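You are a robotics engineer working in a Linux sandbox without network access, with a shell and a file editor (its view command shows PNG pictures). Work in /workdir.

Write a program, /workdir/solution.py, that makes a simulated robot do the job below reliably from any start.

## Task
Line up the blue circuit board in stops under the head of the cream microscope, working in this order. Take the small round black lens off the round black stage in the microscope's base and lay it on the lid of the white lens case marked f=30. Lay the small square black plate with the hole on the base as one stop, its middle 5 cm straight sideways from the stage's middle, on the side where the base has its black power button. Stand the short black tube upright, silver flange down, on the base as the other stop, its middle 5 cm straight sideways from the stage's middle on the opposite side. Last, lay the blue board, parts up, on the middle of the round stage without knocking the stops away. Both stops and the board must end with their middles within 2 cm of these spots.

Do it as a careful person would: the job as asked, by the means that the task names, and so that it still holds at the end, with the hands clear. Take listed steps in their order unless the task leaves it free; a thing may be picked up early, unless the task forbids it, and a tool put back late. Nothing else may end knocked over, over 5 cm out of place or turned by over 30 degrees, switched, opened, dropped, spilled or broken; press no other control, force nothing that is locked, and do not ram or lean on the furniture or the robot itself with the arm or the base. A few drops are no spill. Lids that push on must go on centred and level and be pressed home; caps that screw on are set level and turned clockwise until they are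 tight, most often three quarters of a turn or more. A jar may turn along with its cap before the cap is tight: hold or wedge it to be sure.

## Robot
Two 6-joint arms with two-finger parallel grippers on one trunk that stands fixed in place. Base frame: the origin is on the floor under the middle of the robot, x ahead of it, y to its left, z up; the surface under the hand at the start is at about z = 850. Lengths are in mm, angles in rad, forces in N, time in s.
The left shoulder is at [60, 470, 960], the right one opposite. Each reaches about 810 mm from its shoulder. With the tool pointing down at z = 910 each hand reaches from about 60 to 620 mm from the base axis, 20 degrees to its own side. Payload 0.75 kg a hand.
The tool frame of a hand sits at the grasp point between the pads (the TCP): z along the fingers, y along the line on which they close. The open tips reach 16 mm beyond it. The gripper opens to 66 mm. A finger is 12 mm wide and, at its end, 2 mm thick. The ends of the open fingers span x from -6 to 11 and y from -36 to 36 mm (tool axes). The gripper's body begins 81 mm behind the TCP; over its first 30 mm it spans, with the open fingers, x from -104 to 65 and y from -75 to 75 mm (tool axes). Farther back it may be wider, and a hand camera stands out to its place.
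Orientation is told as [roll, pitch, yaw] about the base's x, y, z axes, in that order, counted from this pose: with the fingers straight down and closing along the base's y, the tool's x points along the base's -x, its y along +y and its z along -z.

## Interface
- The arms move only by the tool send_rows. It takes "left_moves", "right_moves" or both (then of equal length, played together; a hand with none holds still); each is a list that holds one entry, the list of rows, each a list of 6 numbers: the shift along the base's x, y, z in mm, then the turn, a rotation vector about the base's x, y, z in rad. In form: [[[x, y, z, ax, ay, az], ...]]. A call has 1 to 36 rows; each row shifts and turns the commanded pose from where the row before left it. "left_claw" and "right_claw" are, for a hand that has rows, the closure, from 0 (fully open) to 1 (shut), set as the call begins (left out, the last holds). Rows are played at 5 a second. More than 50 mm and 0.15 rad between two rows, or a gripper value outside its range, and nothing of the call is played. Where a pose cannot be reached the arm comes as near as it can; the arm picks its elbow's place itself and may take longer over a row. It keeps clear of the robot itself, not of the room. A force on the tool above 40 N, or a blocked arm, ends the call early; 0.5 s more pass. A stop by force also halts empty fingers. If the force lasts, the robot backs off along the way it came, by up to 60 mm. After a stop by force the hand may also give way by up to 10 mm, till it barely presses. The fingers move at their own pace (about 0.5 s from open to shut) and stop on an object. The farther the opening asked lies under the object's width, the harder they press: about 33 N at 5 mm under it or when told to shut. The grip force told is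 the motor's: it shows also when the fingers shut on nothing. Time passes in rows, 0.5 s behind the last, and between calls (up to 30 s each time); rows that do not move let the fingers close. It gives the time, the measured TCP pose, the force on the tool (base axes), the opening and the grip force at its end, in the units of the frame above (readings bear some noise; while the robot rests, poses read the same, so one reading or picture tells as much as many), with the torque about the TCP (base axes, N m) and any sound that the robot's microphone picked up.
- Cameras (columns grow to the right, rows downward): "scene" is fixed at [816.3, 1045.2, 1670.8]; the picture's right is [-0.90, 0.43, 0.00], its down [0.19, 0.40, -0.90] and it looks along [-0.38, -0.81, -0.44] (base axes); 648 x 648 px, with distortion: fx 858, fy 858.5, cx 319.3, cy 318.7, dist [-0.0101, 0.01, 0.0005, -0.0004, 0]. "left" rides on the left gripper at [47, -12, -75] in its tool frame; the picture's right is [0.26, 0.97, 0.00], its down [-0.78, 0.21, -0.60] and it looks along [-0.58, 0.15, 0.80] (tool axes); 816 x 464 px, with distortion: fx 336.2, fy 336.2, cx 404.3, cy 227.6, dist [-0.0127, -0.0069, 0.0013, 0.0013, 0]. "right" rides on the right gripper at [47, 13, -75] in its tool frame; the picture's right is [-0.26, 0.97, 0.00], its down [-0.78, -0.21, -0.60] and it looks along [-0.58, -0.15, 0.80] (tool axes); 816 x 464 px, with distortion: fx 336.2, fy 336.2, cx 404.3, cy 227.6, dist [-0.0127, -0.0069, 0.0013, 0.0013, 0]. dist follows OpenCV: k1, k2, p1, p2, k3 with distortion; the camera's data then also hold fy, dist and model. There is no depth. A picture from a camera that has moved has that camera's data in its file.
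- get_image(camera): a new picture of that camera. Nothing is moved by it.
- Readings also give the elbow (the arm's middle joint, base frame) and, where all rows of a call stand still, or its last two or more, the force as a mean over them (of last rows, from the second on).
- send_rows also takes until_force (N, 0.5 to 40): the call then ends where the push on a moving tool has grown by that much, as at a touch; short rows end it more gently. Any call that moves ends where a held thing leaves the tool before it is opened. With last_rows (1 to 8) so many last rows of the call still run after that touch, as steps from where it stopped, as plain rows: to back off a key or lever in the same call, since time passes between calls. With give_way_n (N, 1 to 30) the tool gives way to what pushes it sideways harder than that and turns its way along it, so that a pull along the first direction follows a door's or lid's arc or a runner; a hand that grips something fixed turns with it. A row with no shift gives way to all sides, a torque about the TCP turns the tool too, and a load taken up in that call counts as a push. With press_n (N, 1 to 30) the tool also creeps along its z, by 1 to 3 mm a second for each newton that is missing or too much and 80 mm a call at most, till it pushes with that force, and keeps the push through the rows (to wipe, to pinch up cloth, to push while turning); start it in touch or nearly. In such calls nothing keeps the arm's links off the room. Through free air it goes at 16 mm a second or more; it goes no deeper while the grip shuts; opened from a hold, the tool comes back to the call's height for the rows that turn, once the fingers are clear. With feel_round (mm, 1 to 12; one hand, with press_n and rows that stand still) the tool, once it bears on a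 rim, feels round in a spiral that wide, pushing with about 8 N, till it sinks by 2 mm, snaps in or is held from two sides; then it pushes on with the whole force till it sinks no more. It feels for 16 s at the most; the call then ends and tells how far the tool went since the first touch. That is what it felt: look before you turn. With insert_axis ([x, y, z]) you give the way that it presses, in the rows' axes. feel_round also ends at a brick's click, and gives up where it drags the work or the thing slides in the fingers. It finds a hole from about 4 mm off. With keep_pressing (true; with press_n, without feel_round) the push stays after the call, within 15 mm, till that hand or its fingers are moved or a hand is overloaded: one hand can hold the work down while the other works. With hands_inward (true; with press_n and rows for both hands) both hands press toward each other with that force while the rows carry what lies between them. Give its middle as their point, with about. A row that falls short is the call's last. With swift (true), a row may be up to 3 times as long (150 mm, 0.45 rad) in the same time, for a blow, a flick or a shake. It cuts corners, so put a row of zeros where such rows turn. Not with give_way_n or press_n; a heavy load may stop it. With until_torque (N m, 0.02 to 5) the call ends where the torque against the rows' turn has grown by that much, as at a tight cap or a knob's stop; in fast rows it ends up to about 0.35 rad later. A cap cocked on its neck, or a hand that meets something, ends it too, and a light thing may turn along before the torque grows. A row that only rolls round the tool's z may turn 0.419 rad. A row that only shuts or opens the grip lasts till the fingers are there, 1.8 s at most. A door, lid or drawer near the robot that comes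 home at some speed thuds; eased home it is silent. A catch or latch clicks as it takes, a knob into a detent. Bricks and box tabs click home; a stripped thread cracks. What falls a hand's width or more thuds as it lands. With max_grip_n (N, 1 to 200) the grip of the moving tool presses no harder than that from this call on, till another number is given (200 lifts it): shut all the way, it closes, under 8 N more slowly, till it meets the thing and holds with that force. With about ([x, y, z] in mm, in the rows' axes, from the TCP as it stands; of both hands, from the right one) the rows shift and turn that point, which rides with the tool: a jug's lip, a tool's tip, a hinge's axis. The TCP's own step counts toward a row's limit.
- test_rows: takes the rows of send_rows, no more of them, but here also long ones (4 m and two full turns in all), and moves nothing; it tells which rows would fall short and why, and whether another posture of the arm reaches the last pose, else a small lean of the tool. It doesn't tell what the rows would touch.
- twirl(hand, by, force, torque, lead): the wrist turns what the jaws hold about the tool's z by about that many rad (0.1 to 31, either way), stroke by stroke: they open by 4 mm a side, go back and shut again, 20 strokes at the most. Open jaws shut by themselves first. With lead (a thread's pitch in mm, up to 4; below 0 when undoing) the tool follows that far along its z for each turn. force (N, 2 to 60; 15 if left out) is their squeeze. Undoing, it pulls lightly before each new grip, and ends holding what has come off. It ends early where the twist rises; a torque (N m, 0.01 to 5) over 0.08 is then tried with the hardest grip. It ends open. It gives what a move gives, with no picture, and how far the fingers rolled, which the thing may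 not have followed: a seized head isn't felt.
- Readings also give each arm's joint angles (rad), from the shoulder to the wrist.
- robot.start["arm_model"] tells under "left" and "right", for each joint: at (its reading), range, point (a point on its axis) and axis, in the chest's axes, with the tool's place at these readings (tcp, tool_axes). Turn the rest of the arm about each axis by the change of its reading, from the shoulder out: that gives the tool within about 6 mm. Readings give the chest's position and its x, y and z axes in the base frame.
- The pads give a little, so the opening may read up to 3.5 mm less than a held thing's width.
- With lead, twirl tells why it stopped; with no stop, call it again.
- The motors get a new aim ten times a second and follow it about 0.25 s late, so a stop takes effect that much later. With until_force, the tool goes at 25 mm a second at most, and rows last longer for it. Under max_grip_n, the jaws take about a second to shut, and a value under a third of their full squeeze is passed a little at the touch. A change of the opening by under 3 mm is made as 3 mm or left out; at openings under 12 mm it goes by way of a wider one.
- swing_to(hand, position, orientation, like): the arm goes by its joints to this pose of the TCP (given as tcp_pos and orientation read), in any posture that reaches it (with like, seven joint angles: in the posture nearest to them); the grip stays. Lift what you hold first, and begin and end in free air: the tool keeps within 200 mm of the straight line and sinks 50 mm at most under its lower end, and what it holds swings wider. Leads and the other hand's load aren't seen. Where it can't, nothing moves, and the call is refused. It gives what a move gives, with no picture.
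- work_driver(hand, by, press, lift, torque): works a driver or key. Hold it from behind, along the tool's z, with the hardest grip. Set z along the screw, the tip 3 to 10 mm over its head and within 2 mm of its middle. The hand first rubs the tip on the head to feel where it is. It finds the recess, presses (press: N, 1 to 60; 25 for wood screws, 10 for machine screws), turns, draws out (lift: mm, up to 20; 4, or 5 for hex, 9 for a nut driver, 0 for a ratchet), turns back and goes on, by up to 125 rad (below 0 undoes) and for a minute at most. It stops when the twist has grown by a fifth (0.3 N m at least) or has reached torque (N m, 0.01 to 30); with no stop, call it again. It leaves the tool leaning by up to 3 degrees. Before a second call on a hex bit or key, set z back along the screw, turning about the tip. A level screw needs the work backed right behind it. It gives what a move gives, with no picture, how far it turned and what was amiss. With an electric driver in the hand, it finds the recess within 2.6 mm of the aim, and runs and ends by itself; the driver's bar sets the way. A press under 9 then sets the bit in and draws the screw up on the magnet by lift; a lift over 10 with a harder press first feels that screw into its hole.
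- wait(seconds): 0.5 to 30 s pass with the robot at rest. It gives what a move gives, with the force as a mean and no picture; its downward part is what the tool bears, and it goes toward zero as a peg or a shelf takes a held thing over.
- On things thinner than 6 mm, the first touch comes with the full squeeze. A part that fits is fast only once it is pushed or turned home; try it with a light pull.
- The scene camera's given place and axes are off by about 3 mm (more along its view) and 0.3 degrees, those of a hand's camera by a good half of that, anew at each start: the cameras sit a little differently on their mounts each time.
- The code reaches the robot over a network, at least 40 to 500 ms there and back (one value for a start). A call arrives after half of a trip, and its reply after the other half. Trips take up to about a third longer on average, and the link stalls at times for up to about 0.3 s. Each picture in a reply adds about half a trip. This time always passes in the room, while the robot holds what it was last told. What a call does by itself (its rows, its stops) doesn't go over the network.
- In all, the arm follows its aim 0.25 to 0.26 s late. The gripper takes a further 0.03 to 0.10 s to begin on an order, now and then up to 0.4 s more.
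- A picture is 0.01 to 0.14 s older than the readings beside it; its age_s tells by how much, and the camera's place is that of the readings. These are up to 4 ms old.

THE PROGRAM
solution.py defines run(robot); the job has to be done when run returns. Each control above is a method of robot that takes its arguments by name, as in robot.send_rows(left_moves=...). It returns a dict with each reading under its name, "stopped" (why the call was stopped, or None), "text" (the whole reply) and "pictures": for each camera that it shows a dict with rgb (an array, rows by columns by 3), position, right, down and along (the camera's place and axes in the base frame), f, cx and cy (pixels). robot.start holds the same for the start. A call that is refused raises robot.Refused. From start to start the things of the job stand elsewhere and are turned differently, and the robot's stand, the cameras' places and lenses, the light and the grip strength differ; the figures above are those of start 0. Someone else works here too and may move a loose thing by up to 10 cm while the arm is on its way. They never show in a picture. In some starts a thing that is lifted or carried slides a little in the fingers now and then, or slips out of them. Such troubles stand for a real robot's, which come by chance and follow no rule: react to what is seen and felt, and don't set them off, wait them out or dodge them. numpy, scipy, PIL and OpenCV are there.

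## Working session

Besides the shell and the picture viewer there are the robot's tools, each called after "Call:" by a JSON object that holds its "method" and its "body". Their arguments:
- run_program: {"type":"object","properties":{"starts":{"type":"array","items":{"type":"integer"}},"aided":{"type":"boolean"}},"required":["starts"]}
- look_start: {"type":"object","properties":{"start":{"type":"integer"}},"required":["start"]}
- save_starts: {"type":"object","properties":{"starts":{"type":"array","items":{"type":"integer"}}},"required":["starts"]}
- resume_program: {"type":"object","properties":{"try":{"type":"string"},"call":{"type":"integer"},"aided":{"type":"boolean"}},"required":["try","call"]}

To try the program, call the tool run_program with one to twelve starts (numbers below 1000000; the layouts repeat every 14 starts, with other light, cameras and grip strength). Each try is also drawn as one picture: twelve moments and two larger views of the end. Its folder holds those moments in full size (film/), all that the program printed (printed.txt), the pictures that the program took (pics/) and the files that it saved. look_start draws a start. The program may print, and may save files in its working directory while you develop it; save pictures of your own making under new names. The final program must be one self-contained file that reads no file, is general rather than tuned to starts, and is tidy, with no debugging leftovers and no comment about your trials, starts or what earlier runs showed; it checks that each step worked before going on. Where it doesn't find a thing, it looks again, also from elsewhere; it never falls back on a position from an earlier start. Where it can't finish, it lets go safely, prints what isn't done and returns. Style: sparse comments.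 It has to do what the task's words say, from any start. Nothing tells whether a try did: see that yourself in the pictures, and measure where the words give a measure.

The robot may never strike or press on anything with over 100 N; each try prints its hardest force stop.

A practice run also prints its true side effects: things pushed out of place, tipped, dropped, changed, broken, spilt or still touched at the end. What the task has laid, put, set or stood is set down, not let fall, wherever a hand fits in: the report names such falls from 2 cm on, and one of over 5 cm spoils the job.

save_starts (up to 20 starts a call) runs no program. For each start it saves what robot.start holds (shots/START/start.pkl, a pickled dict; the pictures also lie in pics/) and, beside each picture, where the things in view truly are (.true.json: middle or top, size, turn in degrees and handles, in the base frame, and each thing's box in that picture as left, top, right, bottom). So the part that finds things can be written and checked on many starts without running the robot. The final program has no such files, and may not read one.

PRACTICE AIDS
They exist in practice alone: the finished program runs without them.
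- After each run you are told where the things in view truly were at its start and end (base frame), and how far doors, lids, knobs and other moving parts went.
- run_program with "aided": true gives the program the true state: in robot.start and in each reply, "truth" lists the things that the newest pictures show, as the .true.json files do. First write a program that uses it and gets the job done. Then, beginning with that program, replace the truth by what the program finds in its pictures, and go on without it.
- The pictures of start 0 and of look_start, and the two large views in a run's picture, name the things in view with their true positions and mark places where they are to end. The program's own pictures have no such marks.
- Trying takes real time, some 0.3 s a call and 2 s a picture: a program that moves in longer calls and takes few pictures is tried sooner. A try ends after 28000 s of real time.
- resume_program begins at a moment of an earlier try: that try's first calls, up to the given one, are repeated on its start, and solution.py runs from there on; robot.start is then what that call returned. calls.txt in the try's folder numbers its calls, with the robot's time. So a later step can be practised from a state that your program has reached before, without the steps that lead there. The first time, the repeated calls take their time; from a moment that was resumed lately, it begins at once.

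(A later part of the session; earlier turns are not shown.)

Call:
{"method": "run_program", "body": {"starts": [112,116,117,118], "aided": true}}

```text
start 112: the program ran to its end; ended at 278 s after 112 calls; force stops 0; side effects: none; picture: runs/015_start112/film.png
truly, at the start (base frame, mm): mounted lens middle [550.0, -300.0, 918.0], turned -180.0 degrees; lens case middle [511.0, -108.0, 861.0], turned 86.0 degrees; cage plate middle [290.0, -236.0, 854.0], turned -12.0 degrees; microscope stage top [550.0, -300.0, 912.0], turned -90.0 degrees; post holder middle [319.0, -307.0, 869.0], turned -65.0 degrees; photodiode board middle [371.0, -537.0, 858.0], turned -180.0 degrees; microscope head middle [576.0, -300.0, 1120.0], slid to 23.8 (shut 0.0, open 24.0); microscope zoom knob middle [600.0, -252.0, 1110.0], turned to 0.0 degrees (shut 0.0, open 120.0); stereo microscope power button middle [447.0, -230.0, 878.0], slid to -0.0 (shut 0.0, open 2.0); stereo microscope middle [580.0, -300.0, 1016.0], turned -90.0 degrees; fibre holder middle [590.0, -560.0, 858.0], turned 180.0 degrees; microscope focus knob middle [680.0, -337.0, 1000.0], turned to 297.3 degrees (shut 0.0, open 300.0); fibre holder middle [590.0, -670.0, 858.0], turned 180.0 degrees; plastic wrapping film middle [447.0, 118.0, 853.0], its own corners [[559.0, 250.0, 858.0], [320.0, 225.0, 850.0], [357.0, -14.0, 856.0], [546.0, 6.0, 850.0]], 92% lying open
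truly, at the end (base frame, mm): mounted lens middle [509.0, -106.0, 878.0], turned -160.0 degrees; lens case middle [511.0, -108.0, 861.0], turned 86.0 degrees; cage plate middle [549.0, -249.0, 916.0], turned 0.0 degrees; microscope stage top [550.0, -300.0, 912.0], turned -90.0 degrees; post holder middle [554.0, -353.0, 931.0], turned -23.0 degrees; photodiode board middle [548.0, -300.0, 920.0], turned -180.0 degrees; microscope head middle [576.0, -300.0, 1120.0], slid to 23.8 (shut 0.0, open 24.0); microscope zoom knob middle [600.0, -252.0, 1110.0], turned to 0.0 degrees (shut 0.0, open 120.0)
truly, parts that move: microscope head slides from 0 (shut) to 24 (open) mm: 23.8 at the start, 23.8 to 23.8 on the way, 23.8 at the end; microscope zoom knob turns from 0 (shut) to 120 (open) degrees: 0 at the start, 0 to 0 on the way, 0 at the end; stereo microscope power button slides from 0 (shut) to 2 (open) mm: -0 at the start, -0 to -0 on the way, -0 at the end; microscope focus knob turns from 0 (shut) to 300 (open) degrees: 297.3 at the start, 297.3 to 297.3 on the way, 297.3 at the end
lens at [39. 32.  0.]
The lens is on its case and the board lies between the stops.
calls 112 looks 29 t 278 cpu 17 miss 0 bad 0

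start 116: the program ran to its end; ended at 358 s after 142 calls; force stops 1, the hardest at 40 N; side effects: none; picture: runs/015_start116/film.png
truly, at the start (base frame, mm): mounted lens middle [550.0, 100.0, 918.0], turned -180.0 degrees; lens case middle [481.0, 334.0, 861.0], turned -132.0 degrees; cage plate middle [359.0, 90.0, 854.0], turned -142.0 degrees; microscope stage top [550.0, 100.0, 912.0], turned -90.0 degrees; post holder middle [283.0, 122.0, 869.0], turned 159.0 degrees; photodiode board middle [450.0, -46.0, 858.0], turned -180.0 degrees; stereo microscope power button middle [447.0, 170.0, 878.0], slid to -0.0 (shut 0.0, open 2.0); microscope zoom knob middle [600.0, 148.0, 1110.0], turned to 0.0 degrees (shut 0.0, open 120.0); microscope head middle [576.0, 100.0, 1120.0], slid to 23.8 (shut 0.0, open 24.0); stereo microscope middle [580.0, 100.0, 1016.0], turned -90.0 degrees; parts box middle [625.0, 310.0, 864.0], turned -92.0 degrees; plastic wrapping film middle [447.0, 518.0, 853.0], its own corners [[559.0, 650.0, 858.0], [320.0, 625.0, 850.0], [357.0, 386.0, 856.0], [546.0, 406.0, 850.0]], 92% lying open; microscope focus knob middle [680.0, 63.0, 1000.0], turned to 297.3 degrees (shut 0.0, open 300.0); fibre holder middle [590.0, -160.0, 858.0], turned 180.0 degrees; cleaning swab middle [721.0, 340.0, 856.0], turned -88.0 degrees; fibre holder middle [590.0, -270.0, 858.0], turned 180.0 degrees
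truly, at the end (base frame, mm): mounted lens middle [480.0, 334.0, 878.0], turned -175.0 degrees; lens case middle [481.0, 334.0, 861.0], turned -132.0 degrees; cage plate middle [548.0, 152.0, 916.0], turned 180.0 degrees; microscope stage top [550.0, 100.0, 912.0], turned -90.0 degrees; post holder middle [544.0, 51.0, 931.0], turned -179.0 degrees; photodiode board middle [550.0, 103.0, 920.0], turned -174.0 degrees; plastic wrapping film middle [447.0, 518.0, 853.0], its own corners [[559.0, 651.0, 857.0], [320.0, 626.0, 850.0], [355.0, 385.0, 855.0], [548.0, 406.0, 850.0]], 93% lying open; fusion splicer power button middle [563.0, -440.0, 958.0], slid to -0.0 (shut 0.0, open 2.0); splicer wind cover middle [603.0, -570.0, 986.0], turned to -0.0 degrees (shut 0.0, open 100.0); fusion splicer splice button middle [563.0, -655.0, 958.0], slid to -0.0 (shut 0.0, open 2.0); fusion splicer heat button middle [563.0, -700.0, 958.0], slid to -0.0 (shut 0.0, open 2.0)
truly, parts that move: stereo microscope power button slides from 0 (shut) to 2 (open) mm: -0 at the start, -0 to -0 on the way, -0 at the end; microscope zoom knob turns from 0 (shut) to 120 (open) degrees: 0 at the start, 0 to 0 on the way, 0 at the end; microscope head slides from 0 (shut) to 24 (open) mm: 23.8 at the start, 23.8 to 23.8 on the way, 23.8 at the end; microscope focus knob turns from 0 (shut) to 300 (open) degrees: 297.3 at the start, 297.3 to 297.3 on the way, 297.3 at the end; fusion splicer power button slides from 0 (shut) to 2 (open) mm: -0 at the start, -0 to -0 on the way, -0 at the end; splicer wind cover turns from 0 (shut) to 100 (open) degrees: -0 at the start, -0 to -0 on the way, -0 at the end; fusion splicer splice button slides from 0 (shut) to 2 (open) mm: -0 at the start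, -0 to -0 on the way, -0 at the end; fusion splicer heat button slides from 0 (shut) to 2 (open) mm: -0 at the start, -0 to -0 on the way, -0 at the end
setup the left arm was stopped: stopped in row 3 (left hand): the force on the tool passed its limit at 40 N (the readings are from after the stop); the commanded pose is now the measured one
lens at [0. 0. 0.]
The lens is on its case and the board lies between the stops.
calls 142 looks 40 t 358 cpu 25 miss 0 bad 0

start 117: the program ran to its end; ended at 402 s after 165 calls; force stops 0; side effects: none; picture: runs/015_start117/film.png
truly, at the start (base frame, mm): mounted lens middle [600.0, -250.0, 918.0], turned 180.0 degrees; lens case middle [431.0, -37.0, 861.0], turned -30.0 degrees; cage plate middle [442.0, -169.0, 854.0], turned -86.0 degrees; microscope stage top [600.0, -250.0, 912.0], turned -90.0 degrees; post holder middle [398.0, -302.0, 869.0], turned 86.0 degrees; photodiode board middle [467.0, -549.0, 858.0], turned 180.0 degrees; plastic wrapping film middle [497.0, 168.0, 853.0], its own corners [[609.0, 300.0, 858.0], [370.0, 275.0, 850.0], [407.0, 36.0, 856.0], [596.0, 56.0, 850.0]], 92% lying open; microscope head middle [626.0, -250.0, 1120.0], slid to 23.8 (shut 0.0, open 24.0); microscope zoom knob middle [650.0, -203.0, 1110.0], turned to 0.0 degrees (shut 0.0, open 120.0); stereo microscope power button middle [497.0, -180.0, 878.0], slid to -0.0 (shut 0.0, open 2.0)
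truly, at the end (base frame, mm): mounted lens middle [430.0, -37.0, 878.0], turned -141.0 degrees; lens case middle [431.0, -37.0, 861.0], turned -30.0 degrees; cage plate middle [598.0, -200.0, 916.0], turned -90.0 degrees; microscope stage top [600.0, -250.0, 912.0], turned -90.0 degrees; post holder middle [601.0, -303.0, 931.0], turned 7.0 degrees; photodiode board middle [598.0, -255.0, 920.0], turned 172.0 degrees; microscope head middle [626.0, -250.0, 1120.0], slid to 23.8 (shut 0.0, open 24.0)
truly, parts that move: microscope head slides from 0 (shut) to 24 (open) mm: 23.8 at the start, 23.8 to 23.8 on the way, 23.8 at the end; microscope zoom knob turns from 0 (shut) to 120 (open) degrees: 0 at the start, 0 to 0 on the way, 0 at the end; stereo microscope power button slides from 0 (shut) to 2 (open) mm: -0 at the start, -0 to -0 on the way, -0 at the end; microscope focus knob turns from 0 (shut) to 300 (open) degrees: 297.3 at the start, 297.3 to 297.3 on the way, 297.3 at the end; splicer wind cover turns from 0 (shut) to 100 (open) degrees: -0 at the start, -0 to -0 on the way, -0 at the end
lens at [65. 23.  0.]
Trying again: no free way for the right arm
Trying again: the lens is not where it was
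Trying again: the plate is not where it was
The lens is on its case and the board lies between the stops.
calls 165 looks 41 t 402 cpu 30 miss 0 bad 0

start 118: the program ran to its end; ended at 307 s after 124 calls; force stops 0; side effects: none; picture: runs/015_start118/film.png
truly, at the start (base frame, mm): mounted lens middle [700.0, -550.0, 918.0], turned -180.0 degrees; lens case middle [531.0, -434.0, 861.0], turned -107.0 degrees; cage plate middle [453.0, -372.0, 854.0], turned 110.0 degrees; microscope stage top [700.0, -550.0, 912.0], turned -90.0 degrees; post holder middle [462.0, -524.0, 869.0], turned 113.0 degrees; photodiode board middle [463.0, -718.0, 858.0], turned -180.0 degrees
truly, at the end (base frame, mm): mounted lens middle [530.0, -434.0, 878.0], turned 179.0 degrees; lens case middle [531.0, -434.0, 861.0], turned -107.0 degrees; cage plate middle [697.0, -497.0, 916.0], turned 166.0 degrees; microscope stage top [700.0, -550.0, 912.0], turned -90.0 degrees; post holder middle [705.0, -602.0, 931.0], turned 1.0 degrees; photodiode board middle [700.0, -550.0, 920.0], turned -180.0 degrees; stereo microscope power button middle [597.0, -480.0, 878.0], slid to -0.0 (shut 0.0, open 2.0)
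truly, parts that move: stereo microscope power button slides from 0 (shut) to 2 (open) mm: -0 at the start, -0 to -0 on the way, -0 at the end; microscope head slides from 0 (shut) to 24 (open) mm: 23.8 at the start, 23.8 to 23.9 on the way, 23.9 at the end; microscope zoom knob turns from 0 (shut) to 120 (open) degrees: 0 at the start, 0 to 0 on the way, 0 at the end; microscope focus knob turns from 0 (shut) to 300 (open) degrees: 297.3 at the start, 297.3 to 298.8 on the way, 298.7 at the end
lens at [ 53. -12.   0.]
The lens is on its case and the board lies between the stops.
calls 124 looks 30 t 307 cpu 15 miss 0 bad 0
```

```bash
cd /workdir && ls && wc -l src/*.py && cat mk.sh && cat ev.py && ls runs | tail -20
```

```text
cr.py
dev.py
ed.py
ev.py
exp1.py
exp2.py
exp3.py
f1.py
f2.py
fake.py
g0.py
g1.py
g2.py
hook.py
k1.py
k2.py
k3.py
k4.py
k5.py
k6.py
kin0.py
lib.py
lk.py
m1.py
m10.py
m11.py
m2.py
m3.py
m4.py
m5.py
m6.py
m7.py
m8.py
m9.py
mk.sh
mont.py
old
p1.py
p2.py
p3.py
p4.py
p5.py
p6.py
p7.py
pics
probe_common.py
res.sh
runs
sh.py
shots
solution.py
src
start0
t1.py
t2.py
t3.py
t4.py
tab.py
v
vis0.py
  106 src/a_base.py
   85 src/b_kin.py
   75 src/c_room.py
   98 src/d_view.py
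  118 src/e_fit.py
  133 src/f_find.py
   70 src/g_cal.py
  167 src/h_arm.py
  333 src/i_plan.py
  426 src/j_job.py
 1611 total
#!/bin/sh
cd /workdir && cat src/*.py > lib.py
case "$1" in
 dev) cat lib.py hook.py > solution.py;;
 cheat) cat lib.py hook.py | sed 's/^CHEAT = False/CHEAT = True/' > solution.py;;
 final) cp lib.py solution.py;;
esac
import sys,pickle,numpy as np
np.set_printoptions(precision=0,suppress=True)
run=sys.argv[1];L=open(run+'/events.txt').read().split('\n');R=pickle.load(open(run+'/looks.pkl','rb'));a,b=int(sys.argv[2]),int(sys.argv[3])
N={'mounted lens':'lens','lens case':'case','cage plate':'plate','post holder':'tube','photodiode board':'board'}
for i,l in enumerate(L):
    if l.startswith(('STOP',)) or (l.startswith('TROUBLE') and not L[i-1].startswith('STOP')):
        print('\n'.join(x[:125] for x in L[max(i-a,0):i+b] if not x.startswith('TROUBLE the right arm was st') and not x.startswith('TROUBLE the left arm was st')));print('--')
last={}
for i,r in enumerate(R):
    for n,t in r['truth'].items():
        if n in N:
            p=np.array(t['centre'])-r['stage']['top']
            if n not in last or np.linalg.norm(p-last[n])>3: print(f"#{i} {N[n]} {p} y{t['yaw']:.0f} t{t.get('tilt',0):.0f}",end='; ') if n in last else 0
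            last[n]=p
print()
012_start17
012_start23
012_start3
012_start9
013_start100
013_start101
013_start102
013_start103
013_start104
013_start105
013_start106
013_start107
014_start106
014_start17
014_start3
014_start9
015_start112
015_start116
015_start117
015_start118
```

```bash
cd /workdir && cat src/a_base.py src/b_kin.py src/c_room.py src/d_view.py
```

```text
"""Lines up the circuit board between two stops on the microscope's stage.

Lengths are in mm. The working frame has the base's axes and its origin in the middle of the stage.
The holes of the optical table tell where a hand's camera truly is: that corrects the arm's
readings and places the things, whose outlines are fitted to the pictures.
"""
from dataclasses import dataclass, replace
from itertools import product

import cv2
import numpy as np
from scipy.ndimage import gaussian_filter1d
from scipy.optimize import least_squares
from scipy.sparse.csgraph import dijkstra
from scipy.spatial import cKDTree
from scipy.spatial.transform import Rotation

TABLE = -62.0
STAGE_HEIGHT = 850.0 - TABLE
STAGE_RADIUS = 44.0
HOLE_PITCH = 25.0
OPEN = 66.0
UP = np.array([0.0, 0.0, 1.0])
NOTHING = np.zeros((0, 3))


class Trouble(Exception):
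    """A step did not work; it may be tried again."""


# ---------------------------------------------------------------- geometry

def rotation(vector):
    return cv2.Rodrigues(np.asarray(vector, float))[0]


def rotvec(R):
    return Rotation.from_matrix(R).as_rotvec()


def about(axis, angle):
    angle = np.asarray(angle, float)
    i, j = (axis + 1) % 3, (axis + 2) % 3
    R = np.zeros(angle.shape + (3, 3))
    R[..., axis, axis] = 1
    R[..., i, i] = R[..., j, j] = np.cos(angle)
    R[..., j, i] = np.sin(angle)
    R[..., i, j] = -np.sin(angle)
    return R


def back(R):
    return np.swapaxes(R, -1, -2)


def squared_up(R):
    u, _, vt = np.linalg.svd(R)
    return u @ vt


def norm(vectors):
    return np.sqrt(np.sum(np.square(vectors), -1))


def wrap(value, period=2 * np.pi):
    return (value + period / 2) % period - period / 2


def heading(angle):
    return about(2, angle)[..., 0]


def lattice(*axes):
    return np.array(list(product(*axes)), float)


class Solid:
    """A box whose edges along one axis are rounded; with the full radius, a cylinder."""

    def __init__(self, lo, hi, radius=0.0, axis=2):
        self.middle, self.half = np.add(hi, lo) / 2, np.subtract(hi, lo) / 2
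        self.radius, self.axis = radius, axis
        a = np.radians(np.arange(0, 91, 18)) if radius else np.zeros(1)
        half = np.roll(self.half, 2 - axis)
        corner = np.c_[half[:2] + radius * (np.c_[np.cos(a), np.sin(a)] - 1), np.full(len(a), half[2])]
        points = (lattice(*[(1, -1)] * 3)[:, None] * corner).reshape(-1, 3)
        self.points = np.unique(np.roll(points, axis - 2, 1).round(3), axis=0) + self.middle

    def gap(self, points):
        u, v, w = (np.abs(points[..., k % 3] - self.middle[k % 3]) - self.half[k % 3]
                   for k in range(self.axis + 1, self.axis + 4))
        return corner_gap(corner_gap(u + self.radius, v + self.radius) - self.radius, w)


def corner_gap(a, b):
    return np.sqrt(np.maximum(a, 0) ** 2 + np.maximum(b, 0) ** 2) + np.minimum(np.maximum(a, b), 0)


def post(radius, bottom, top, x=0.0, y=0.0):
    return Solid((x - radius, y - radius, bottom), (x + radius, y + radius, top), radius)


def gap_to(solids, points):
    return np.min([solid.gap(points) for solid in solids], 0)


# ---------------------------------------------------------------- arm and hand

UPPER_ARM, ELBOW_BEND, FOREARM, HAND = 305.94, 0.1974, 300.0, 199.7
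LOWEST = np.array([-3.054, -1.815, 0.035, -3.054, 0.0, -3.054])
HIGHEST = np.array([3.054, 1.222, 3.107, 3.054, 2.199, 3.054])
PARKED = np.array([0.0, -0.6, 1.8, 0.0, 1.85, 0.0])
SIDE = {"left": 1.0, "right": -1.0}
SHOULDER = {side: np.array([60.0, 470.0 * s, 960.0]) for side, s in SIDE.items()}
FINGERTIP = np.array([-3.4, 0.0, 16.5])


def forward(shoulder, q):
    """TCP, tool axes, wrist and elbow at the joint angles q (any leading shape)."""
    waist = about(2, q[..., 0])
    elbow = shoulder + UPPER_ARM * (waist @ about(1, q[..., 1] + ELBOW_BEND))[..., 2]
    forearm = waist @ about(1, q[..., 1] + q[..., 2])
    wrist = elbow + FOREARM * forearm[..., 2]
    R = forearm @ about(2, q[..., 3]) @ about(1, q[..., 4]) @ about(2, q[..., 5])
    return wrist + HAND * R[..., 2], R, wrist, elbow


def inverse(shoulder, p, R):
    """Joint angles with the elbow up and the wrist bent one way; NaN where out of reach."""
    w = p - HAND * R[..., 2] - shoulder
    cos = ((w * w).sum(-1) - UPPER_ARM ** 2 - FOREARM ** 2) / (2 * UPPER_ARM * FOREARM)
    bend = np.arccos(np.where(np.abs(cos) <= 1, cos, np.nan))
    waist = np.arctan2(w[..., 1], w[..., 0])
    lift = (np.arctan2(norm(w[..., :2]), w[..., 2])
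            - np.arctan2(FOREARM * np.sin(bend), UPPER_ARM + FOREARM * np.cos(bend)))
    M = back(about(2, waist) @ about(1, lift + bend)) @ R
    return np.stack([waist, lift - ELBOW_BEND, bend + ELBOW_BEND, np.arctan2(M[..., 1, 2], M[..., 0, 2]),
                     np.arccos(np.clip(M[..., 2, 2], -1, 1)), np.arctan2(M[..., 2, 1], -M[..., 2, 0])], -1)


def joint_room(q):
    """How far the joints are from their stops, a straight elbow and a straight wrist."""
    room = np.minimum(q - LOWEST - [0, 0, 0.42, 0, 0.12, 0], HIGHEST - q).min(-1)
    return np.nan_to_num(room, nan=-1.0)


def weight_torques(q):
    """Rough torque (N m) of the arm's own weight on each joint."""
    p, R, wrist, elbow = forward(np.zeros(3), q)
    forearm = about(2, q[..., 0]) @ about(1, q[..., 1] + q[..., 2])
    masses = [(0.8, 0.8 * elbow), (0.8, 0.4 * elbow + 0.6 * wrist), (0.85, p + R @ [-15, 0, -105])]
    joints = [(UP, 0, 0), (forearm[..., 1], 0, 0), (forearm[..., 1], elbow, 1), (forearm[..., 2], wrist, 2),
              ((forearm @ about(2, q[..., 3]))[..., 1], wrist, 2), (R[..., 2], wrist, 2)]
    return np.stack([sum(-0.00981 * m * np.cross(axis, at - point)[..., 2] for m, at in masses[first:])
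                     for axis, point, first in joints], -1)


def attitude(azimuth, tilt):
    """Tool axes: the camera on the side of the azimuth, the fingers leaning that way by tilt."""
    return about(2, azimuth) @ about(1, -np.asarray(tilt)) @ np.diag([1.0, -1.0, -1.0])


def camera_mount(side):
    s = SIDE[side]
    axes = [[0.2561 * s, -0.7759, -0.5766], [0.9667, 0.2056 * s, 0.1527 * s], [0.0, -0.5965, 0.8026]]
    return np.array([47.15, -12.43 * s, -75.45]), squared_up(np.array(axes))


def finger_points(width):
    """Points on the two fingers, in tool axes."""
    sections = [(16, -3.4, 9, -0.5, 1.5), (2, -6, 12, 0, 6.5), (-12, -10, 14.5, 1, 13),
                (-28, -16, 17.5, 2, 20.5), (-46, -22, 21, 4, 28)]
    one = np.vstack([lattice({x0, x1}, (y0, y1), [z]) for z, x0, x1, y0, y1 in sections]) + [0, width / 2, 0]
    return one, one * [1, -1, 1]


def hand_balls(side, width):
    """Balls (x, y, z, radius; tool axes) that outline the fingers, then the gripper and what is mounted on it."""
    place, axes = camera_mount(side)
    camera = lattice((-8, 8), (-8, 8), (-17, -1)) @ axes.T + place
    block = lattice(np.linspace(-23, 23, 4), np.linspace(-23.5, 23.5, 4), (-14, 14)) @ about(1, 0.436).T
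    rail = lattice((-30, 30), np.linspace(-75, 75, 9), (-72, -98))
    rail[np.abs(rail[:, 1]) > 60, 0] *= 0.72
    sharp = np.vstack([*finger_points(width), camera, block + [-87.5, 0, -113.5], rail])
    return np.vstack([np.c_[sharp, np.zeros(len(sharp))],
                      [[-48, 0, -110, 18], [0, 0, -120, 34], [0, 0, -155, 40], [0, 0, -195, 44]]])


FINGER_BALLS = 2 * len(finger_points(OPEN)[0])


# ---------------------------------------------------------------- the bench and the things

BASE = Solid((-102, -95, -80), (160, 95, 0))
FLOOR = [BASE, Solid((-2000, -2000, -500), (2000, 2000, TABLE))]
UPPER_WORKS = [post(23, 113, 170), Solid((-27, -37, 157), (100, 37, 253)), Solid((30, -52, 175), (70, 52, 220)),
               Solid((102, -48, 0), (155, 48, 272)), Solid((-40, -47, 240), (30, 47, 295)),
               Solid((-75, -52, 275), (-10, 52, 355))]
GEAR = [Solid((-108, -85, -50), (-100, 85, -18)), Solid((36, 100, -80), (125, 320, -32)),
        Solid((120, 100, -80), (400, 420, 10)), Solid((10, -400, -80), (70, -240, -44)),
        Solid((-35, -850, -80), (300, -495, 150)), Solid((190, -2000, 60), (600, 2000, 900))]
BENCH = Solid((-290, -900, -80), (130, 480, 80))


@dataclass(frozen=True, eq=False)
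class Kind:
    """The first solid is the body. Knobs have its colour too; what shows within all outlines of a window has not."""
    name: str
    colour: str
    solids: tuple
    period: float
    knobs: tuple = ()
    windows: tuple = ()
    glossy_below: float = -1.0
    grip_x: float = 0.0
    grip_width: float = 0.0
    tip_gap: float = 0.0
    opening: float = OPEN
    squeeze: float = 200.0

    @property
    def height(self):
        return max(solid.points[:, 2].max() for solid in self.solids)


SCREW = Solid((18, -7, 21), (24.5, 7, 35), 7, axis=0)
CAN, SOCKET = post(6, 2, 15, x=25), post(4, 2, 8, x=-25)
CHIPS = [Solid((-12, 0, 2), (-1, 8, 3.6))] + [Solid((x - 1.5, -15, 2), (x + 1.5, -9, 3.3)) for x in (-11, -1, 9)]

LENS = Kind("lens", "black", (post(14.5, 0, 13),), 0, windows=((post(12, 13, 13), post(11.5, 6, 6)),),
            grip_width=29, tip_gap=1.1, opening=52, squeeze=15)
CASE = Kind("lens case", "white", (Solid((-27.5, -27.5, 0), (27.5, 27.5, 21), 4),), np.pi / 2)
PLATE = Kind("plate", "black", (Solid((-20, -20, 0), (20, 20, 9), 4),), np.pi / 2,
             windows=((post(11.5, 0, 0), post(11.5, 9, 9)),), grip_width=40, tip_gap=0.7, opening=60, squeeze=15)
TUBE = Kind("tube", "black", (post(12.5, 6, 38), SCREW, post(15.5, 0, 6)), 2 * np.pi, knobs=(SCREW,), glossy_below=14,
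            grip_width=25, tip_gap=10, opening=58)
BOARD = Kind("board", "blue", (Solid((-35, -22.5, 0), (35, 22.5, 2)), CAN, SOCKET), 2 * np.pi,
             windows=tuple((part,) for part in (post(6, 14.5, 14.5, x=25), SOCKET, *CHIPS)),
             grip_x=25, grip_width=12, tip_gap=3, opening=34, squeeze=11)
STAGE = Kind("stage", "black", (post(STAGE_RADIUS, 0, 0),), 0)


@dataclass(frozen=True, eq=False)
class Thing:
    """A thing where it is: the middle of its foot and its heading."""
    kind: Kind
    place: np.ndarray
    yaw: float = 0.0

    @property
    def axes(self):
        return about(2, self.yaw)

    @property
    def on_table(self):
        return bool(self.place[2] < TABLE + 1)

    def world(self, points):
        return np.asarray(points) @ self.axes.T + self.place

    def points(self):
        return self.world(np.vstack([solid.points for solid in self.kind.solids]))

    def gap(self, points):
        return gap_to(self.kind.solids, (points - self.place) @ self.axes)

# ---------------------------------------------------------------- pictures

def sample(image, uv, outside=cv2.BORDER_REPLICATE):
    uv = np.asarray(uv, np.float32)
    flat = cv2.remap(image, uv.reshape(-1, uv.shape[-2], 2), None, cv2.INTER_LINEAR, borderMode=outside)
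    return flat.reshape(uv.shape[:-1] + image.shape[2:])


class View:
    """A picture with its camera, and a mask of the pixels that nothing known hides."""

    def __init__(self, picture):
        self.rgb = np.asarray(picture["rgb"], np.float32)
        self.shade = np.log(self.rgb.mean(2) + 8)
        red, _, blue = np.moveaxis(np.log(cv2.GaussianBlur(self.rgb, (0, 0), 0.8) + 8), 2, 0)
        glare = np.maximum(self.shade - np.log(205), 0)
        self.unlike = {"black": self.shade / 0.55, "blue": (red - blue + glare) / 0.27,
                       "white": (1.4 * red - 2 * blue + 4 * np.maximum(blue - red, 0)) / 0.3}
        self.place = np.array(picture["position"], float) - STAGE_HEIGHT * UP
        self.axes = squared_up(np.array([picture[k] for k in ("right", "down", "along")], float).T)
        self.focus = np.array([picture["f"], picture.get("fy", picture["f"])], float)
        self.centre = np.array([picture["cx"], picture["cy"]], float)
        self.distortion = np.array(picture.get("dist", np.zeros(5)), float)
        self.free = np.ones(self.shade.shape, np.float32)

    def pixels(self, local):
        z = np.maximum(local[..., 2], 1e-3)
        x, y = local[..., 0] / z, local[..., 1] / z
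        k1, k2, p1, p2, k3 = self.distortion
        r = np.minimum(x * x + y * y, 2.5)
        g = 1 + r * (k1 + r * (k2 + r * k3))
        a, b = np.clip(x, -1.6, 1.6), np.clip(y, -1.6, 1.6)
        u = x * g + 2 * p1 * a * b + p2 * (r + 2 * a * a)
        v = y * g + p1 * (r + 2 * b * b) + 2 * p2 * a * b
        return np.clip(np.stack([u, v], -1) * self.focus + self.centre, -2e4, 2e4)

    def project(self, points):
        return self.pixels((points - self.place) @ self.axes)

    def hide(self, mask, local, margin):
        """Clears from the mask the convex body with these corners (camera axes)."""
        front, behind = local[local[:, 2] > 8], local[local[:, 2] <= 8]
        if len(front):
            cut = (front[:, None, 2:] - 8) / (front[:, None, 2:] - behind[:, 2:])
            crossings = (front[:, None] + cut * (behind - front[:, None])).reshape(-1, 3)
            hull = cv2.convexHull(self.pixels(np.vstack([front, crossings])).round().astype(np.int32))
            cv2.fillConvexPoly(mask, hull, 0)
            cv2.polylines(mask, [hull], True, 0, 2 * margin + 1)

    def hide_hand(self, mount, width, load=NOTHING):
        place, axes = mount
        for body in (*finger_points(width), load):
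            self.hide(self.free, (body - place) @ axes, 5)
        for s in (1, -1):
            carriage = lattice((-24, 21), s * (width / 2 + np.array([5, 32])), (-46, -70))
            self.hide(self.free, (carriage - place) @ axes, 5)

    def clear_of(self, bodies):
        mask = self.free.copy()
        for points in bodies:
            self.hide(mask, (points - self.place) @ self.axes, 2)
        return mask

    def shows(self, uv, mask=None):
        return sample(self.free if mask is None else mask, uv, cv2.BORDER_CONSTANT) > 0.9

    def plan(self, xs, ys, z):
        """The pixels of a level plane's points."""
        X, Y = np.meshgrid(xs, ys, indexing="ij")
        return self.project(np.stack([X, Y, np.full(X.shape, z)], -1))


def peaks(image, size, least):
    i, j = np.nonzero((image == cv2.dilate(image, np.ones((size, size), np.uint8))) & (image > least))
    order = np.argsort(-image[i, j])
    return i[order], j[order]


def spot_stage(view, xs, ys):
    """Places with a dark disc of the stage's size on a light ground, as (score, place), the best first."""
    step, pad = xs[1] - xs[0], int(75 / (xs[1] - xs[0]))
    uv = view.plan(*(a[0] + step * np.arange(-pad, len(a) + pad) for a in (xs, ys)), 0.0)
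    flat, seen = cv2.GaussianBlur(sample(view.shade, uv), (0, 0), 0.8), view.shows(uv)
    light, dark = np.where(seen, flat, 0), np.where(seen, flat, 9)

    def at(image, radius, angle):
        i, j = (pad + radius / step * heading(angle)[:2]).round().astype(int)
        return image[i:i + len(xs), j:j + len(ys)]

    score = np.zeros((len(xs), len(ys)), np.float32)
    for a in np.arange(32) * np.pi / 16:
        near, far = at(light, 50, a), at(light, 72, a)
        rim, inner = at(dark, 38, a), at(dark, 27, a)
        contrast = np.minimum(near, far) - np.maximum(rim, inner) - np.abs(near - far) - 0.5 * np.abs(rim - inner)
        score += np.clip(contrast / 0.6, 0, 1) / 32
    return [(score[i, j], np.array([xs[i], ys[j], 0.0])) for i, j in zip(*peaks(score, 21, 0.2))]
```

```bash
cd /workdir && cat src/e_fit.py src/f_find.py src/g_cal.py
```

```text
def find_edges(view, image, uv, normals, reach, blur=1.0):
    """Where the image rises most steeply along each normal, and by how much."""
    steps = np.arange(-reach - 3 * blur, reach + 3 * blur + 0.1, 0.25)
    profile = sample(image, uv[:, None] + steps[:, None] * normals[:, None])
    slope = gaussian_filter1d(profile, 4 * blur, axis=1, order=1) * 10 * blur
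    best = np.argmax(slope * (np.abs(steps) <= reach) * (1 - 0.3 * (steps / reach) ** 2), 1)
    return uv + steps[best, None] * normals, slope[np.arange(len(uv)), best]


def fit_fingers(view, side, width):
    """The camera's place in tool axes, from the edges of the open fingers; None if they do not stand out."""
    place, axes = camera_mount(side)
    outline = np.array([[16.79, 18.76, -25], [9.06, -0.29, 15.58], [-0.44, -0.89, 13.89], [-14.52, 3.02, -25]])
    at = np.r_[np.linspace(0.1, 0.95, 14), 1.3, 1.5, 1.7, np.linspace(2.08, 2.9, 14)]
    one, ahead = (np.stack([np.interp(t, range(4), c) for c in (outline + [0, width / 2, 0]).T], 1) for t in (at, at + 0.01))
    points, ahead = (np.vstack([a, a * [1, -1, 1]]) for a in (one, ahead))
    image, shift = view.rgb.mean(2) ** 0.7, np.zeros(3)

    def pixels(shift, points=points):
        return view.pixels((points - place - shift) @ axes)

    for reach in (22, 10, 5, 3):
        along = pixels(shift, ahead) - pixels(shift)
        normals = along[:, ::-1] * [-1, 1] / norm(along)[:, None] * np.repeat([1, -1], len(at))[:, None]
        edges, rise = find_edges(view, image, pixels(shift), normals, reach)
        fit = least_squares(lambda s: np.r_[(rise > 3) * np.sum((pixels(s) - edges) * normals, 1), s / 5],
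                            shift, loss="cauchy", f_scale=0.7)
        shift = fit.x
    agree = ((rise > 3) & (np.abs(fit.fun[:-3]) < 1.2)).reshape(2, -1)
    return place + shift if min(agree[:, :14].mean(1).min(), agree[:, 17:].mean(1).min()) > 0.4 else None


def find_holes(view):
    """The table's holes, where the view as it stands would place them."""
    height = view.place[2] - TABLE
    middle, half = view.place + view.axes[:, 2] * height, np.clip(1.3 * height, 160, 300)
    xs, ys = (np.arange(c - half, c + half) for c in middle[:2])
    uv = view.plan(xs, ys, TABLE)
    flat = sample(view.shade, uv)
    core = cv2.GaussianBlur(flat, (0, 0), 1.5)
    rim = np.min([np.roll(core, (7 * heading(a)[:2]).round().astype(int), (0, 1)) for a in np.arange(10) * np.pi / 5], 0)
    seen = cv2.erode(view.shows(uv).astype(np.uint8), np.ones((9, 9), np.uint8), borderValue=0)
    blob = cv2.GaussianBlur(flat, (0, 0), 4) - core
    i, j = peaks(blob, 9, 0)
    keep = (rim[i, j] - core[i, j] > 0.1) & (seen[i, j] > 0)
    i, j = i[keep], j[keep]

    def vertex(before, after):
        return (after - before) / (2 * (2 * blob[i, j] - before - after) + 1e-9)

    return np.c_[xs[i] + vertex(blob[i - 1, j], blob[i + 1, j]), ys[j] + vertex(blob[i, j - 1], blob[i, j + 1])]


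def number_holes(holes):
    """The largest patch of neighbouring holes: their indices, and their rows and columns."""
    tree = cKDTree(holes)
    steps = np.array([(1, 0), (0, 1), (-1, 0), (0, -1)])
    gaps, near = tree.query(holes[:, None] + HOLE_PITCH * steps)
    best, used = {}, set()
    for seed in np.argsort(gaps.sum(1))[:40]:
        if seed in used or np.sort(gaps[seed])[2] > 8:
            continue
        sides = [k if gaps[seed, k] < gaps[seed, k + 2] else k + 2 for k in (0, 1)]
        basis = {seed: np.array([(holes[near[seed, k]] - holes[seed]) * steps[k].sum() for k in sides])}
        number, queue = {seed: np.zeros(2)}, [seed]
        for a in queue:
            miss, found = tree.query(holes[a] + steps @ basis[a])
            for k, b in enumerate(found):
                if miss[k] < 3.5 and b not in number:
                    number[b], basis[b] = number[a] + steps[k], basis[a].copy()
                    basis[b][k % 2] = (basis[a][k % 2] + (holes[b] - holes[a]) * steps[k].sum()) / 2
                    queue.append(b)
        used |= set(number)
        best = max(best, number, key=len)
    return np.array(list(best), int), np.array(list(best.values()))


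@dataclass
class GridFit:
    """A camera's axes and height, its place counted from some hole, and the covariance of the six."""
    axes: np.ndarray
    place: np.ndarray
    spread: np.ndarray


def fit_grid(view):
    """Turns and shifts the camera until the table's holes lie on a square grid."""
    holes = find_holes(view)
    if len(holes) < 12:
        return None
    which, number = number_holes(holes)
    if len(which) < 10 or np.ptp(number, axis=0).min() < 2:
        return None
    rays = (np.c_[holes, np.full(len(holes), TABLE)] - view.place) @ view.axes
    axes, place = view.axes, view.place - np.r_[np.mean(holes[which] - HOLE_PITCH * number, 0), 0]

    def landed(change):
        d, o = rays @ (rotation(change[3:]) @ axes).T, place + change[:3]
        return o[:2] + d[:, :2] * (TABLE - o[2]) / np.minimum(d[:, 2:], -1e-3)

    for n in range(12):
        at = landed(np.zeros(6))
        if n >= 5:
            which = np.nonzero(norm(wrap(at, HOLE_PITCH)) < 3)[0]
            number = np.round(at[which] / HOLE_PITCH)
            if len(which) < 10:
                return None
        miss = at[which] - HOLE_PITCH * number
        weight = np.repeat(1 / np.sqrt(1 + norm(miss) ** 2 / (16 if n < 3 else 1.5)), 2)
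        J = np.stack([(landed(1e-4 * e) - at)[which].ravel() / 1e-4 * weight for e in np.eye(6)], 1)
        change = np.linalg.lstsq(J, -miss.ravel() * weight, rcond=None)[0]
        axes, place = rotation(change[3:]) @ axes, place + change[:3]
    rms = np.sqrt(np.mean(miss ** 2))
    if rms > 1.0 or norm(rotvec(axes @ view.axes.T)) > 0.2 or abs(place[2] - view.place[2]) > 35:
        return None
    return GridFit(axes, place, np.linalg.pinv(J.T @ J) * (2 * max(rms, 0.4)) ** 2)


def hull_of(view, points):
    """The corners of a convex body's outline, in space and in the picture."""
    uv = view.project(points).astype(np.float32)
    order = cv2.convexHull(uv, returnPoints=False)[:, 0]
    return points[order], uv[order]


def depth_inside(uv, hull):
    sides = np.roll(hull, -1, 0) - hull
    inward = sides[:, ::-1] * [-1, 1] / np.maximum(norm(sides), 1e-6)[:, None]
    return np.sum((uv[:, None] - hull) * inward, -1).min(1)


def trace(view, corners, hull):
    """Points 3 mm apart along an outline, with their pixels and the outward normals there."""
    closed, sides = np.vstack([corners, corners[:1]]), np.roll(hull, -1, 0) - hull
    run = np.r_[0, np.cumsum(norm(sides))]
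    spacing = max(3 * view.focus[0] / norm(corners.mean(0) - view.place), run[-1] / 200)
    at = np.arange(spacing / 2, max(run[-1], spacing), spacing)
    side = np.minimum(np.searchsorted(run, at) - 1, len(sides) - 1)
    points = np.stack([np.interp(at, run, c) for c in closed.T], 1)
    return points, view.project(points), sides[side, ::-1] * [1, -1] / np.maximum(norm(sides[side]), 1e-6)[:, None]


def outline(view, thing):
    """Where the thing's own colour ends in the view: points in space, pixels, normals, and which are of details."""
    kind, parts = thing.kind, []
    for solids, sign in [((kind.solids[0], *kind.knobs), 1)] + [(window, -1) for window in kind.windows]:
        shapes = [hull_of(view, thing.world(solid.points)) for solid in solids]
        for shape in shapes:
            points, uv, normals = trace(view, *shape)
            keep = points[:, 2] > thing.place[2] + kind.glossy_below
            for other in shapes:
                if other is not shape:
                    keep &= sign * depth_inside(uv, other[1]) < -0.5 * sign
            parts.append((points[keep], uv[keep], sign * normals[keep], np.full(keep.sum(), len(parts) > 0)))
    whole = [np.concatenate(a) for a in zip(*parts)]
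    return whole if len(whole[0]) else (thing.place[None], np.full((1, 2), -1e3), np.eye(1, 2), np.zeros(1, bool))


def edge_support(view, image, mask, uv, normals, span):
    """How well each outline point parts the thing's colour from its ground (-0.5 to 1), and whether it shows."""
    outer, inner = uv + span * normals, uv - span * normals
    seen = view.shows(outer, mask) & view.shows(inner, mask)
    return np.clip(sample(image, outer) - sample(image, inner), -0.5, 1) * seen, seen


def blobs(view, image, mask, kind, middle, reach):
    """Places near the middle where a patch of the kind's size has its colour, the most marked first."""
    size = np.sqrt(np.prod(kind.solids[0].half[:2]))
    xs, ys = (np.arange(c - reach - 2 * size, c + reach + 2 * size, 3.0) for c in middle[:2])
    uv = view.plan(xs, ys, middle[2] + kind.solids[0].middle[2])
    flat, seen = sample(image, uv), view.shows(uv, mask).astype(np.float32)
    (inner, share), (outer, all_share) = ((cv2.GaussianBlur(flat * seen, (0, 0), s), cv2.GaussianBlur(seen, (0, 0), s))
                                          for s in (size / 5, size / 2))
    contrast = np.where(share > 0.4, outer / (all_share + 1e-6) - inner / (share + 1e-6), 0)
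    places = np.array([(xs[i], ys[j], middle[2]) for i, j in zip(*peaks(contrast, 7, 0.12))]).reshape(-1, 3)
    return places[(norm(places - middle) < reach + 8) & (BENCH.gap(places) < 25)]


def match(view, image, mask, kind, near):
    """The place and heading at which the outline has the most support, by trying those round a guess."""
    scale = view.focus[0] / norm(near - view.place)
    shifts = lattice(*[np.arange(-15, 16, 3.0)] * 2, [0])
    moved = view.project(near + shifts + kind.solids[0].middle) - view.project(near + kind.solids[0].middle)
    best = -np.inf, None
    for yaw in np.arange(0, max(kind.period, 0.1), np.pi / 12):
        _, uv, normals, _ = outline(view, Thing(kind, near, yaw))
        support, seen = edge_support(view, image, mask, uv + moved[:, None], normals, max(3 * scale, 2))
        total = (support - 0.4 * seen).sum(1)
        if total.max() > best[0]:
            best = total.max(), Thing(kind, near + shifts[total.argmax()], yaw)
    return best[1]


def refine(view, image, mask, thing):
    scale = view.focus[0] / norm(thing.place - view.place)
    for reach in (5, 3, 2):
        points, uv, normals, _ = outline(view, thing)
        edges, rise = find_edges(view, image, uv, normals, max(reach * scale, 1.5))
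        weight = np.clip(rise, 0, 1) * edge_support(view, image, mask, uv, normals, 2)[1]
        lever = points - thing.place

        def misfit(change):
            moved = view.project(thing.place + [change[0], change[1], 0] + lever @ about(2, change[2]).T)
            return np.r_[weight * np.sum((moved - edges) * normals, 1) / scale, change / [20, 20, 0.5]]

        dx, dy, turn = least_squares(misfit, np.zeros(3), loss="cauchy", f_scale=0.7).x
        thing = replace(thing, place=thing.place + [dx, dy, 0], yaw=thing.yaw + turn * bool(thing.kind.period))
    return thing


def likeness(view, image, mask, thing):
    """From 0 to 1: how surely the picture shows the thing there, both its body and its details."""
    scale = view.focus[0] / norm(thing.place - view.place)
    _, uv, normals, detail = outline(view, thing)
    support, seen = edge_support(view, image, mask, uv, normals, max(1.3 * scale, 1.8))
    if seen.mean() < 0.35 or (seen & ~detail).sum() < 6:
        return 0.0
    body = support[seen & ~detail].mean()
    details = (support[detail].sum() + body) / (seen[detail].sum() + 2) if thing.kind.knobs + thing.kind.windows else body
    spread = np.linalg.eigvalsh(normals[seen].T @ normals[seen] / len(normals))[0]
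    return (0.7 * min(body, details) + 0.3 * max(body, details)) * min(1, 0.65 + 0.5 * seen.mean(), spread / 0.12)


def best_of(options):
    return max(options, key=lambda option: option[0], default=(0.0, None))


def fit(view, mask, kind, near):
    """The best match (likeness, thing) close to a guessed place."""
    image = view.unlike[kind.colour]
    options = [refine(view, image, mask, match(view, image, mask, kind, near))]
    if kind.period > np.pi:
        turned = (replace(options[0], yaw=options[0].yaw + k * np.pi / 8) for k in range(2, 15))
        options.append(refine(view, image, mask, best_of((likeness(view, image, mask, t), t) for t in turned)[1]))
    return best_of((likeness(view, image, mask, thing), thing) for thing in options)


def locate(view, mask, kind, middle, reach):
    """The matches (likeness, thing) for a kind that stands level with the middle and within reach of it."""
    guesses = list(blobs(view, view.unlike[kind.colour], mask, kind, middle, reach)[:3 if reach < 150 else 6])
    if reach < 100:
        guesses = [middle] + [guess for guess in guesses if norm(guess - middle) > 9]
    return [found for found in (fit(view, mask, kind, guess) for guess in guesses) if norm(found[1].place - middle) < reach]


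def recognise(view, mask, thing):
    """The best match close to where the thing is thought to be; its heading counts on from the one it had."""
    image = view.unlike[thing.kind.colour]
    kept, (sure, fresh) = refine(view, image, mask, thing), fit(view, mask, thing.kind, thing.place)
    fresh = replace(fresh, yaw=thing.yaw + wrap(fresh.yaw - thing.yaw, thing.kind.period or 1e-6))
    return best_of([(likeness(view, image, mask, kept), kept), (sure - 0.05, fresh)])
# ---------------------------------------------------------------- knowing and moving an arm

class Calibration:
    """The errors of an arm's readings, fitted to what its camera has seen of the holes and the stage."""

    SPREAD = np.r_[[0.05] * 6, 0, 0.002, 0.003, 0.02, 0.02, 0, [0.003] * 3, 20, 20, 2]

    def __init__(self, side, stage=np.zeros(3)):
        self.side, self.mounts, self.records = side, [], []
        self.nominal_shoulder = SHOULDER[side] - stage - STAGE_HEIGHT * UP
        self.errors = np.zeros(len(self.SPREAD))

    @property
    def mount(self):
        place, axes = camera_mount(self.side)
        return np.median(self.mounts, 0) if self.mounts else place, axes

    @property
    def shoulder(self):
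        return self.nominal_shoulder + self.errors[15:]

    @property
    def located(self):
        return any(ray is not None for _, _, ray in self.records)

    def correction(self, q):
        return self.errors[:6] + self.errors[6:12] * weight_torques(q)

    def camera(self, reading):
        return self.cameras(reading, weight_torques(reading), self.errors)

    def cameras(self, readings, torques, errors):
        p, R, _, _ = forward(self.nominal_shoulder + errors[15:], readings + errors[:6] + errors[6:12] * torques)
        place, axes = self.mount
        return p + R @ place, R @ axes @ rotation(errors[12:15])

    def learn(self, reading, grid, stage_ray):
        """Fits anew. The newest picture counts most; the holes' places count once the rest tells which is which."""
        self.records.append((reading, grid, stage_ray))
        readings, grids, rays = zip(*self.records)
        readings, torques = np.array(readings), weight_torques(np.array(readings))
        slack = 0.25 + 0.35 * np.minimum(np.arange(len(readings))[::-1], 5)
        g, s = ([i for i, a in enumerate(seen) if a is not None] for seen in (grids, rays))
        grid_place = np.reshape([grids[i].place for i in g], (-1, 3))
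        grid_axes = np.reshape([grids[i].axes for i in g], (-1, 3, 3))
        stage_rays = np.reshape([rays[i] for i in s], (-1, 3, 1))

        def whitening(doubt):
            return np.reshape([np.linalg.inv(np.linalg.cholesky(
                grids[i].spread + np.diag(np.square(slack[i] * np.r_[doubt, doubt, 1, [0.004] * 3]))))
                for i in g], (-1, 6, 6))

        def misfit(x, white):
            place, axes = self.cameras(readings, torques, x[:-2] * self.SPREAD)
            shift, turn = place[g] - grid_place - np.r_[x[-2:], 0], axes[g] @ back(grid_axes)
            turn = (turn - back(turn))[:, [2, 0, 1], [1, 2, 0]] / 2
            miss = np.c_[wrap(shift[:, :2], HOLE_PITCH), shift[:, 2], turn]
            d = (axes[s] @ stage_rays)[..., 0]
            off_stage = (place[s] - d * place[s, 2:] / d[:, 2:])[:, :2] / (slack[s, None] + 0.3)
            return np.r_[(white @ miss[..., None]).ravel(), off_stage.ravel(), x[:-2], x[-2:] / 1e3]

        x = np.r_[self.errors / np.maximum(self.SPREAD, 1e-9), 0, 0]
        x = least_squares(misfit, x, args=(whitening(1e4),), loss="soft_l1", f_scale=3).x
        if g:
            shift = self.cameras(readings, torques, x[:-2] * self.SPREAD)[0][g] - grid_place
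            x[-2:] = np.angle(np.exp(2j * np.pi * shift[:, :2] / HOLE_PITCH).sum(0)) * HOLE_PITCH / (2 * np.pi)
            x = least_squares(misfit, x, args=(whitening(1),), loss="soft_l1", f_scale=3).x
        self.errors = x[:-2] * self.SPREAD
```

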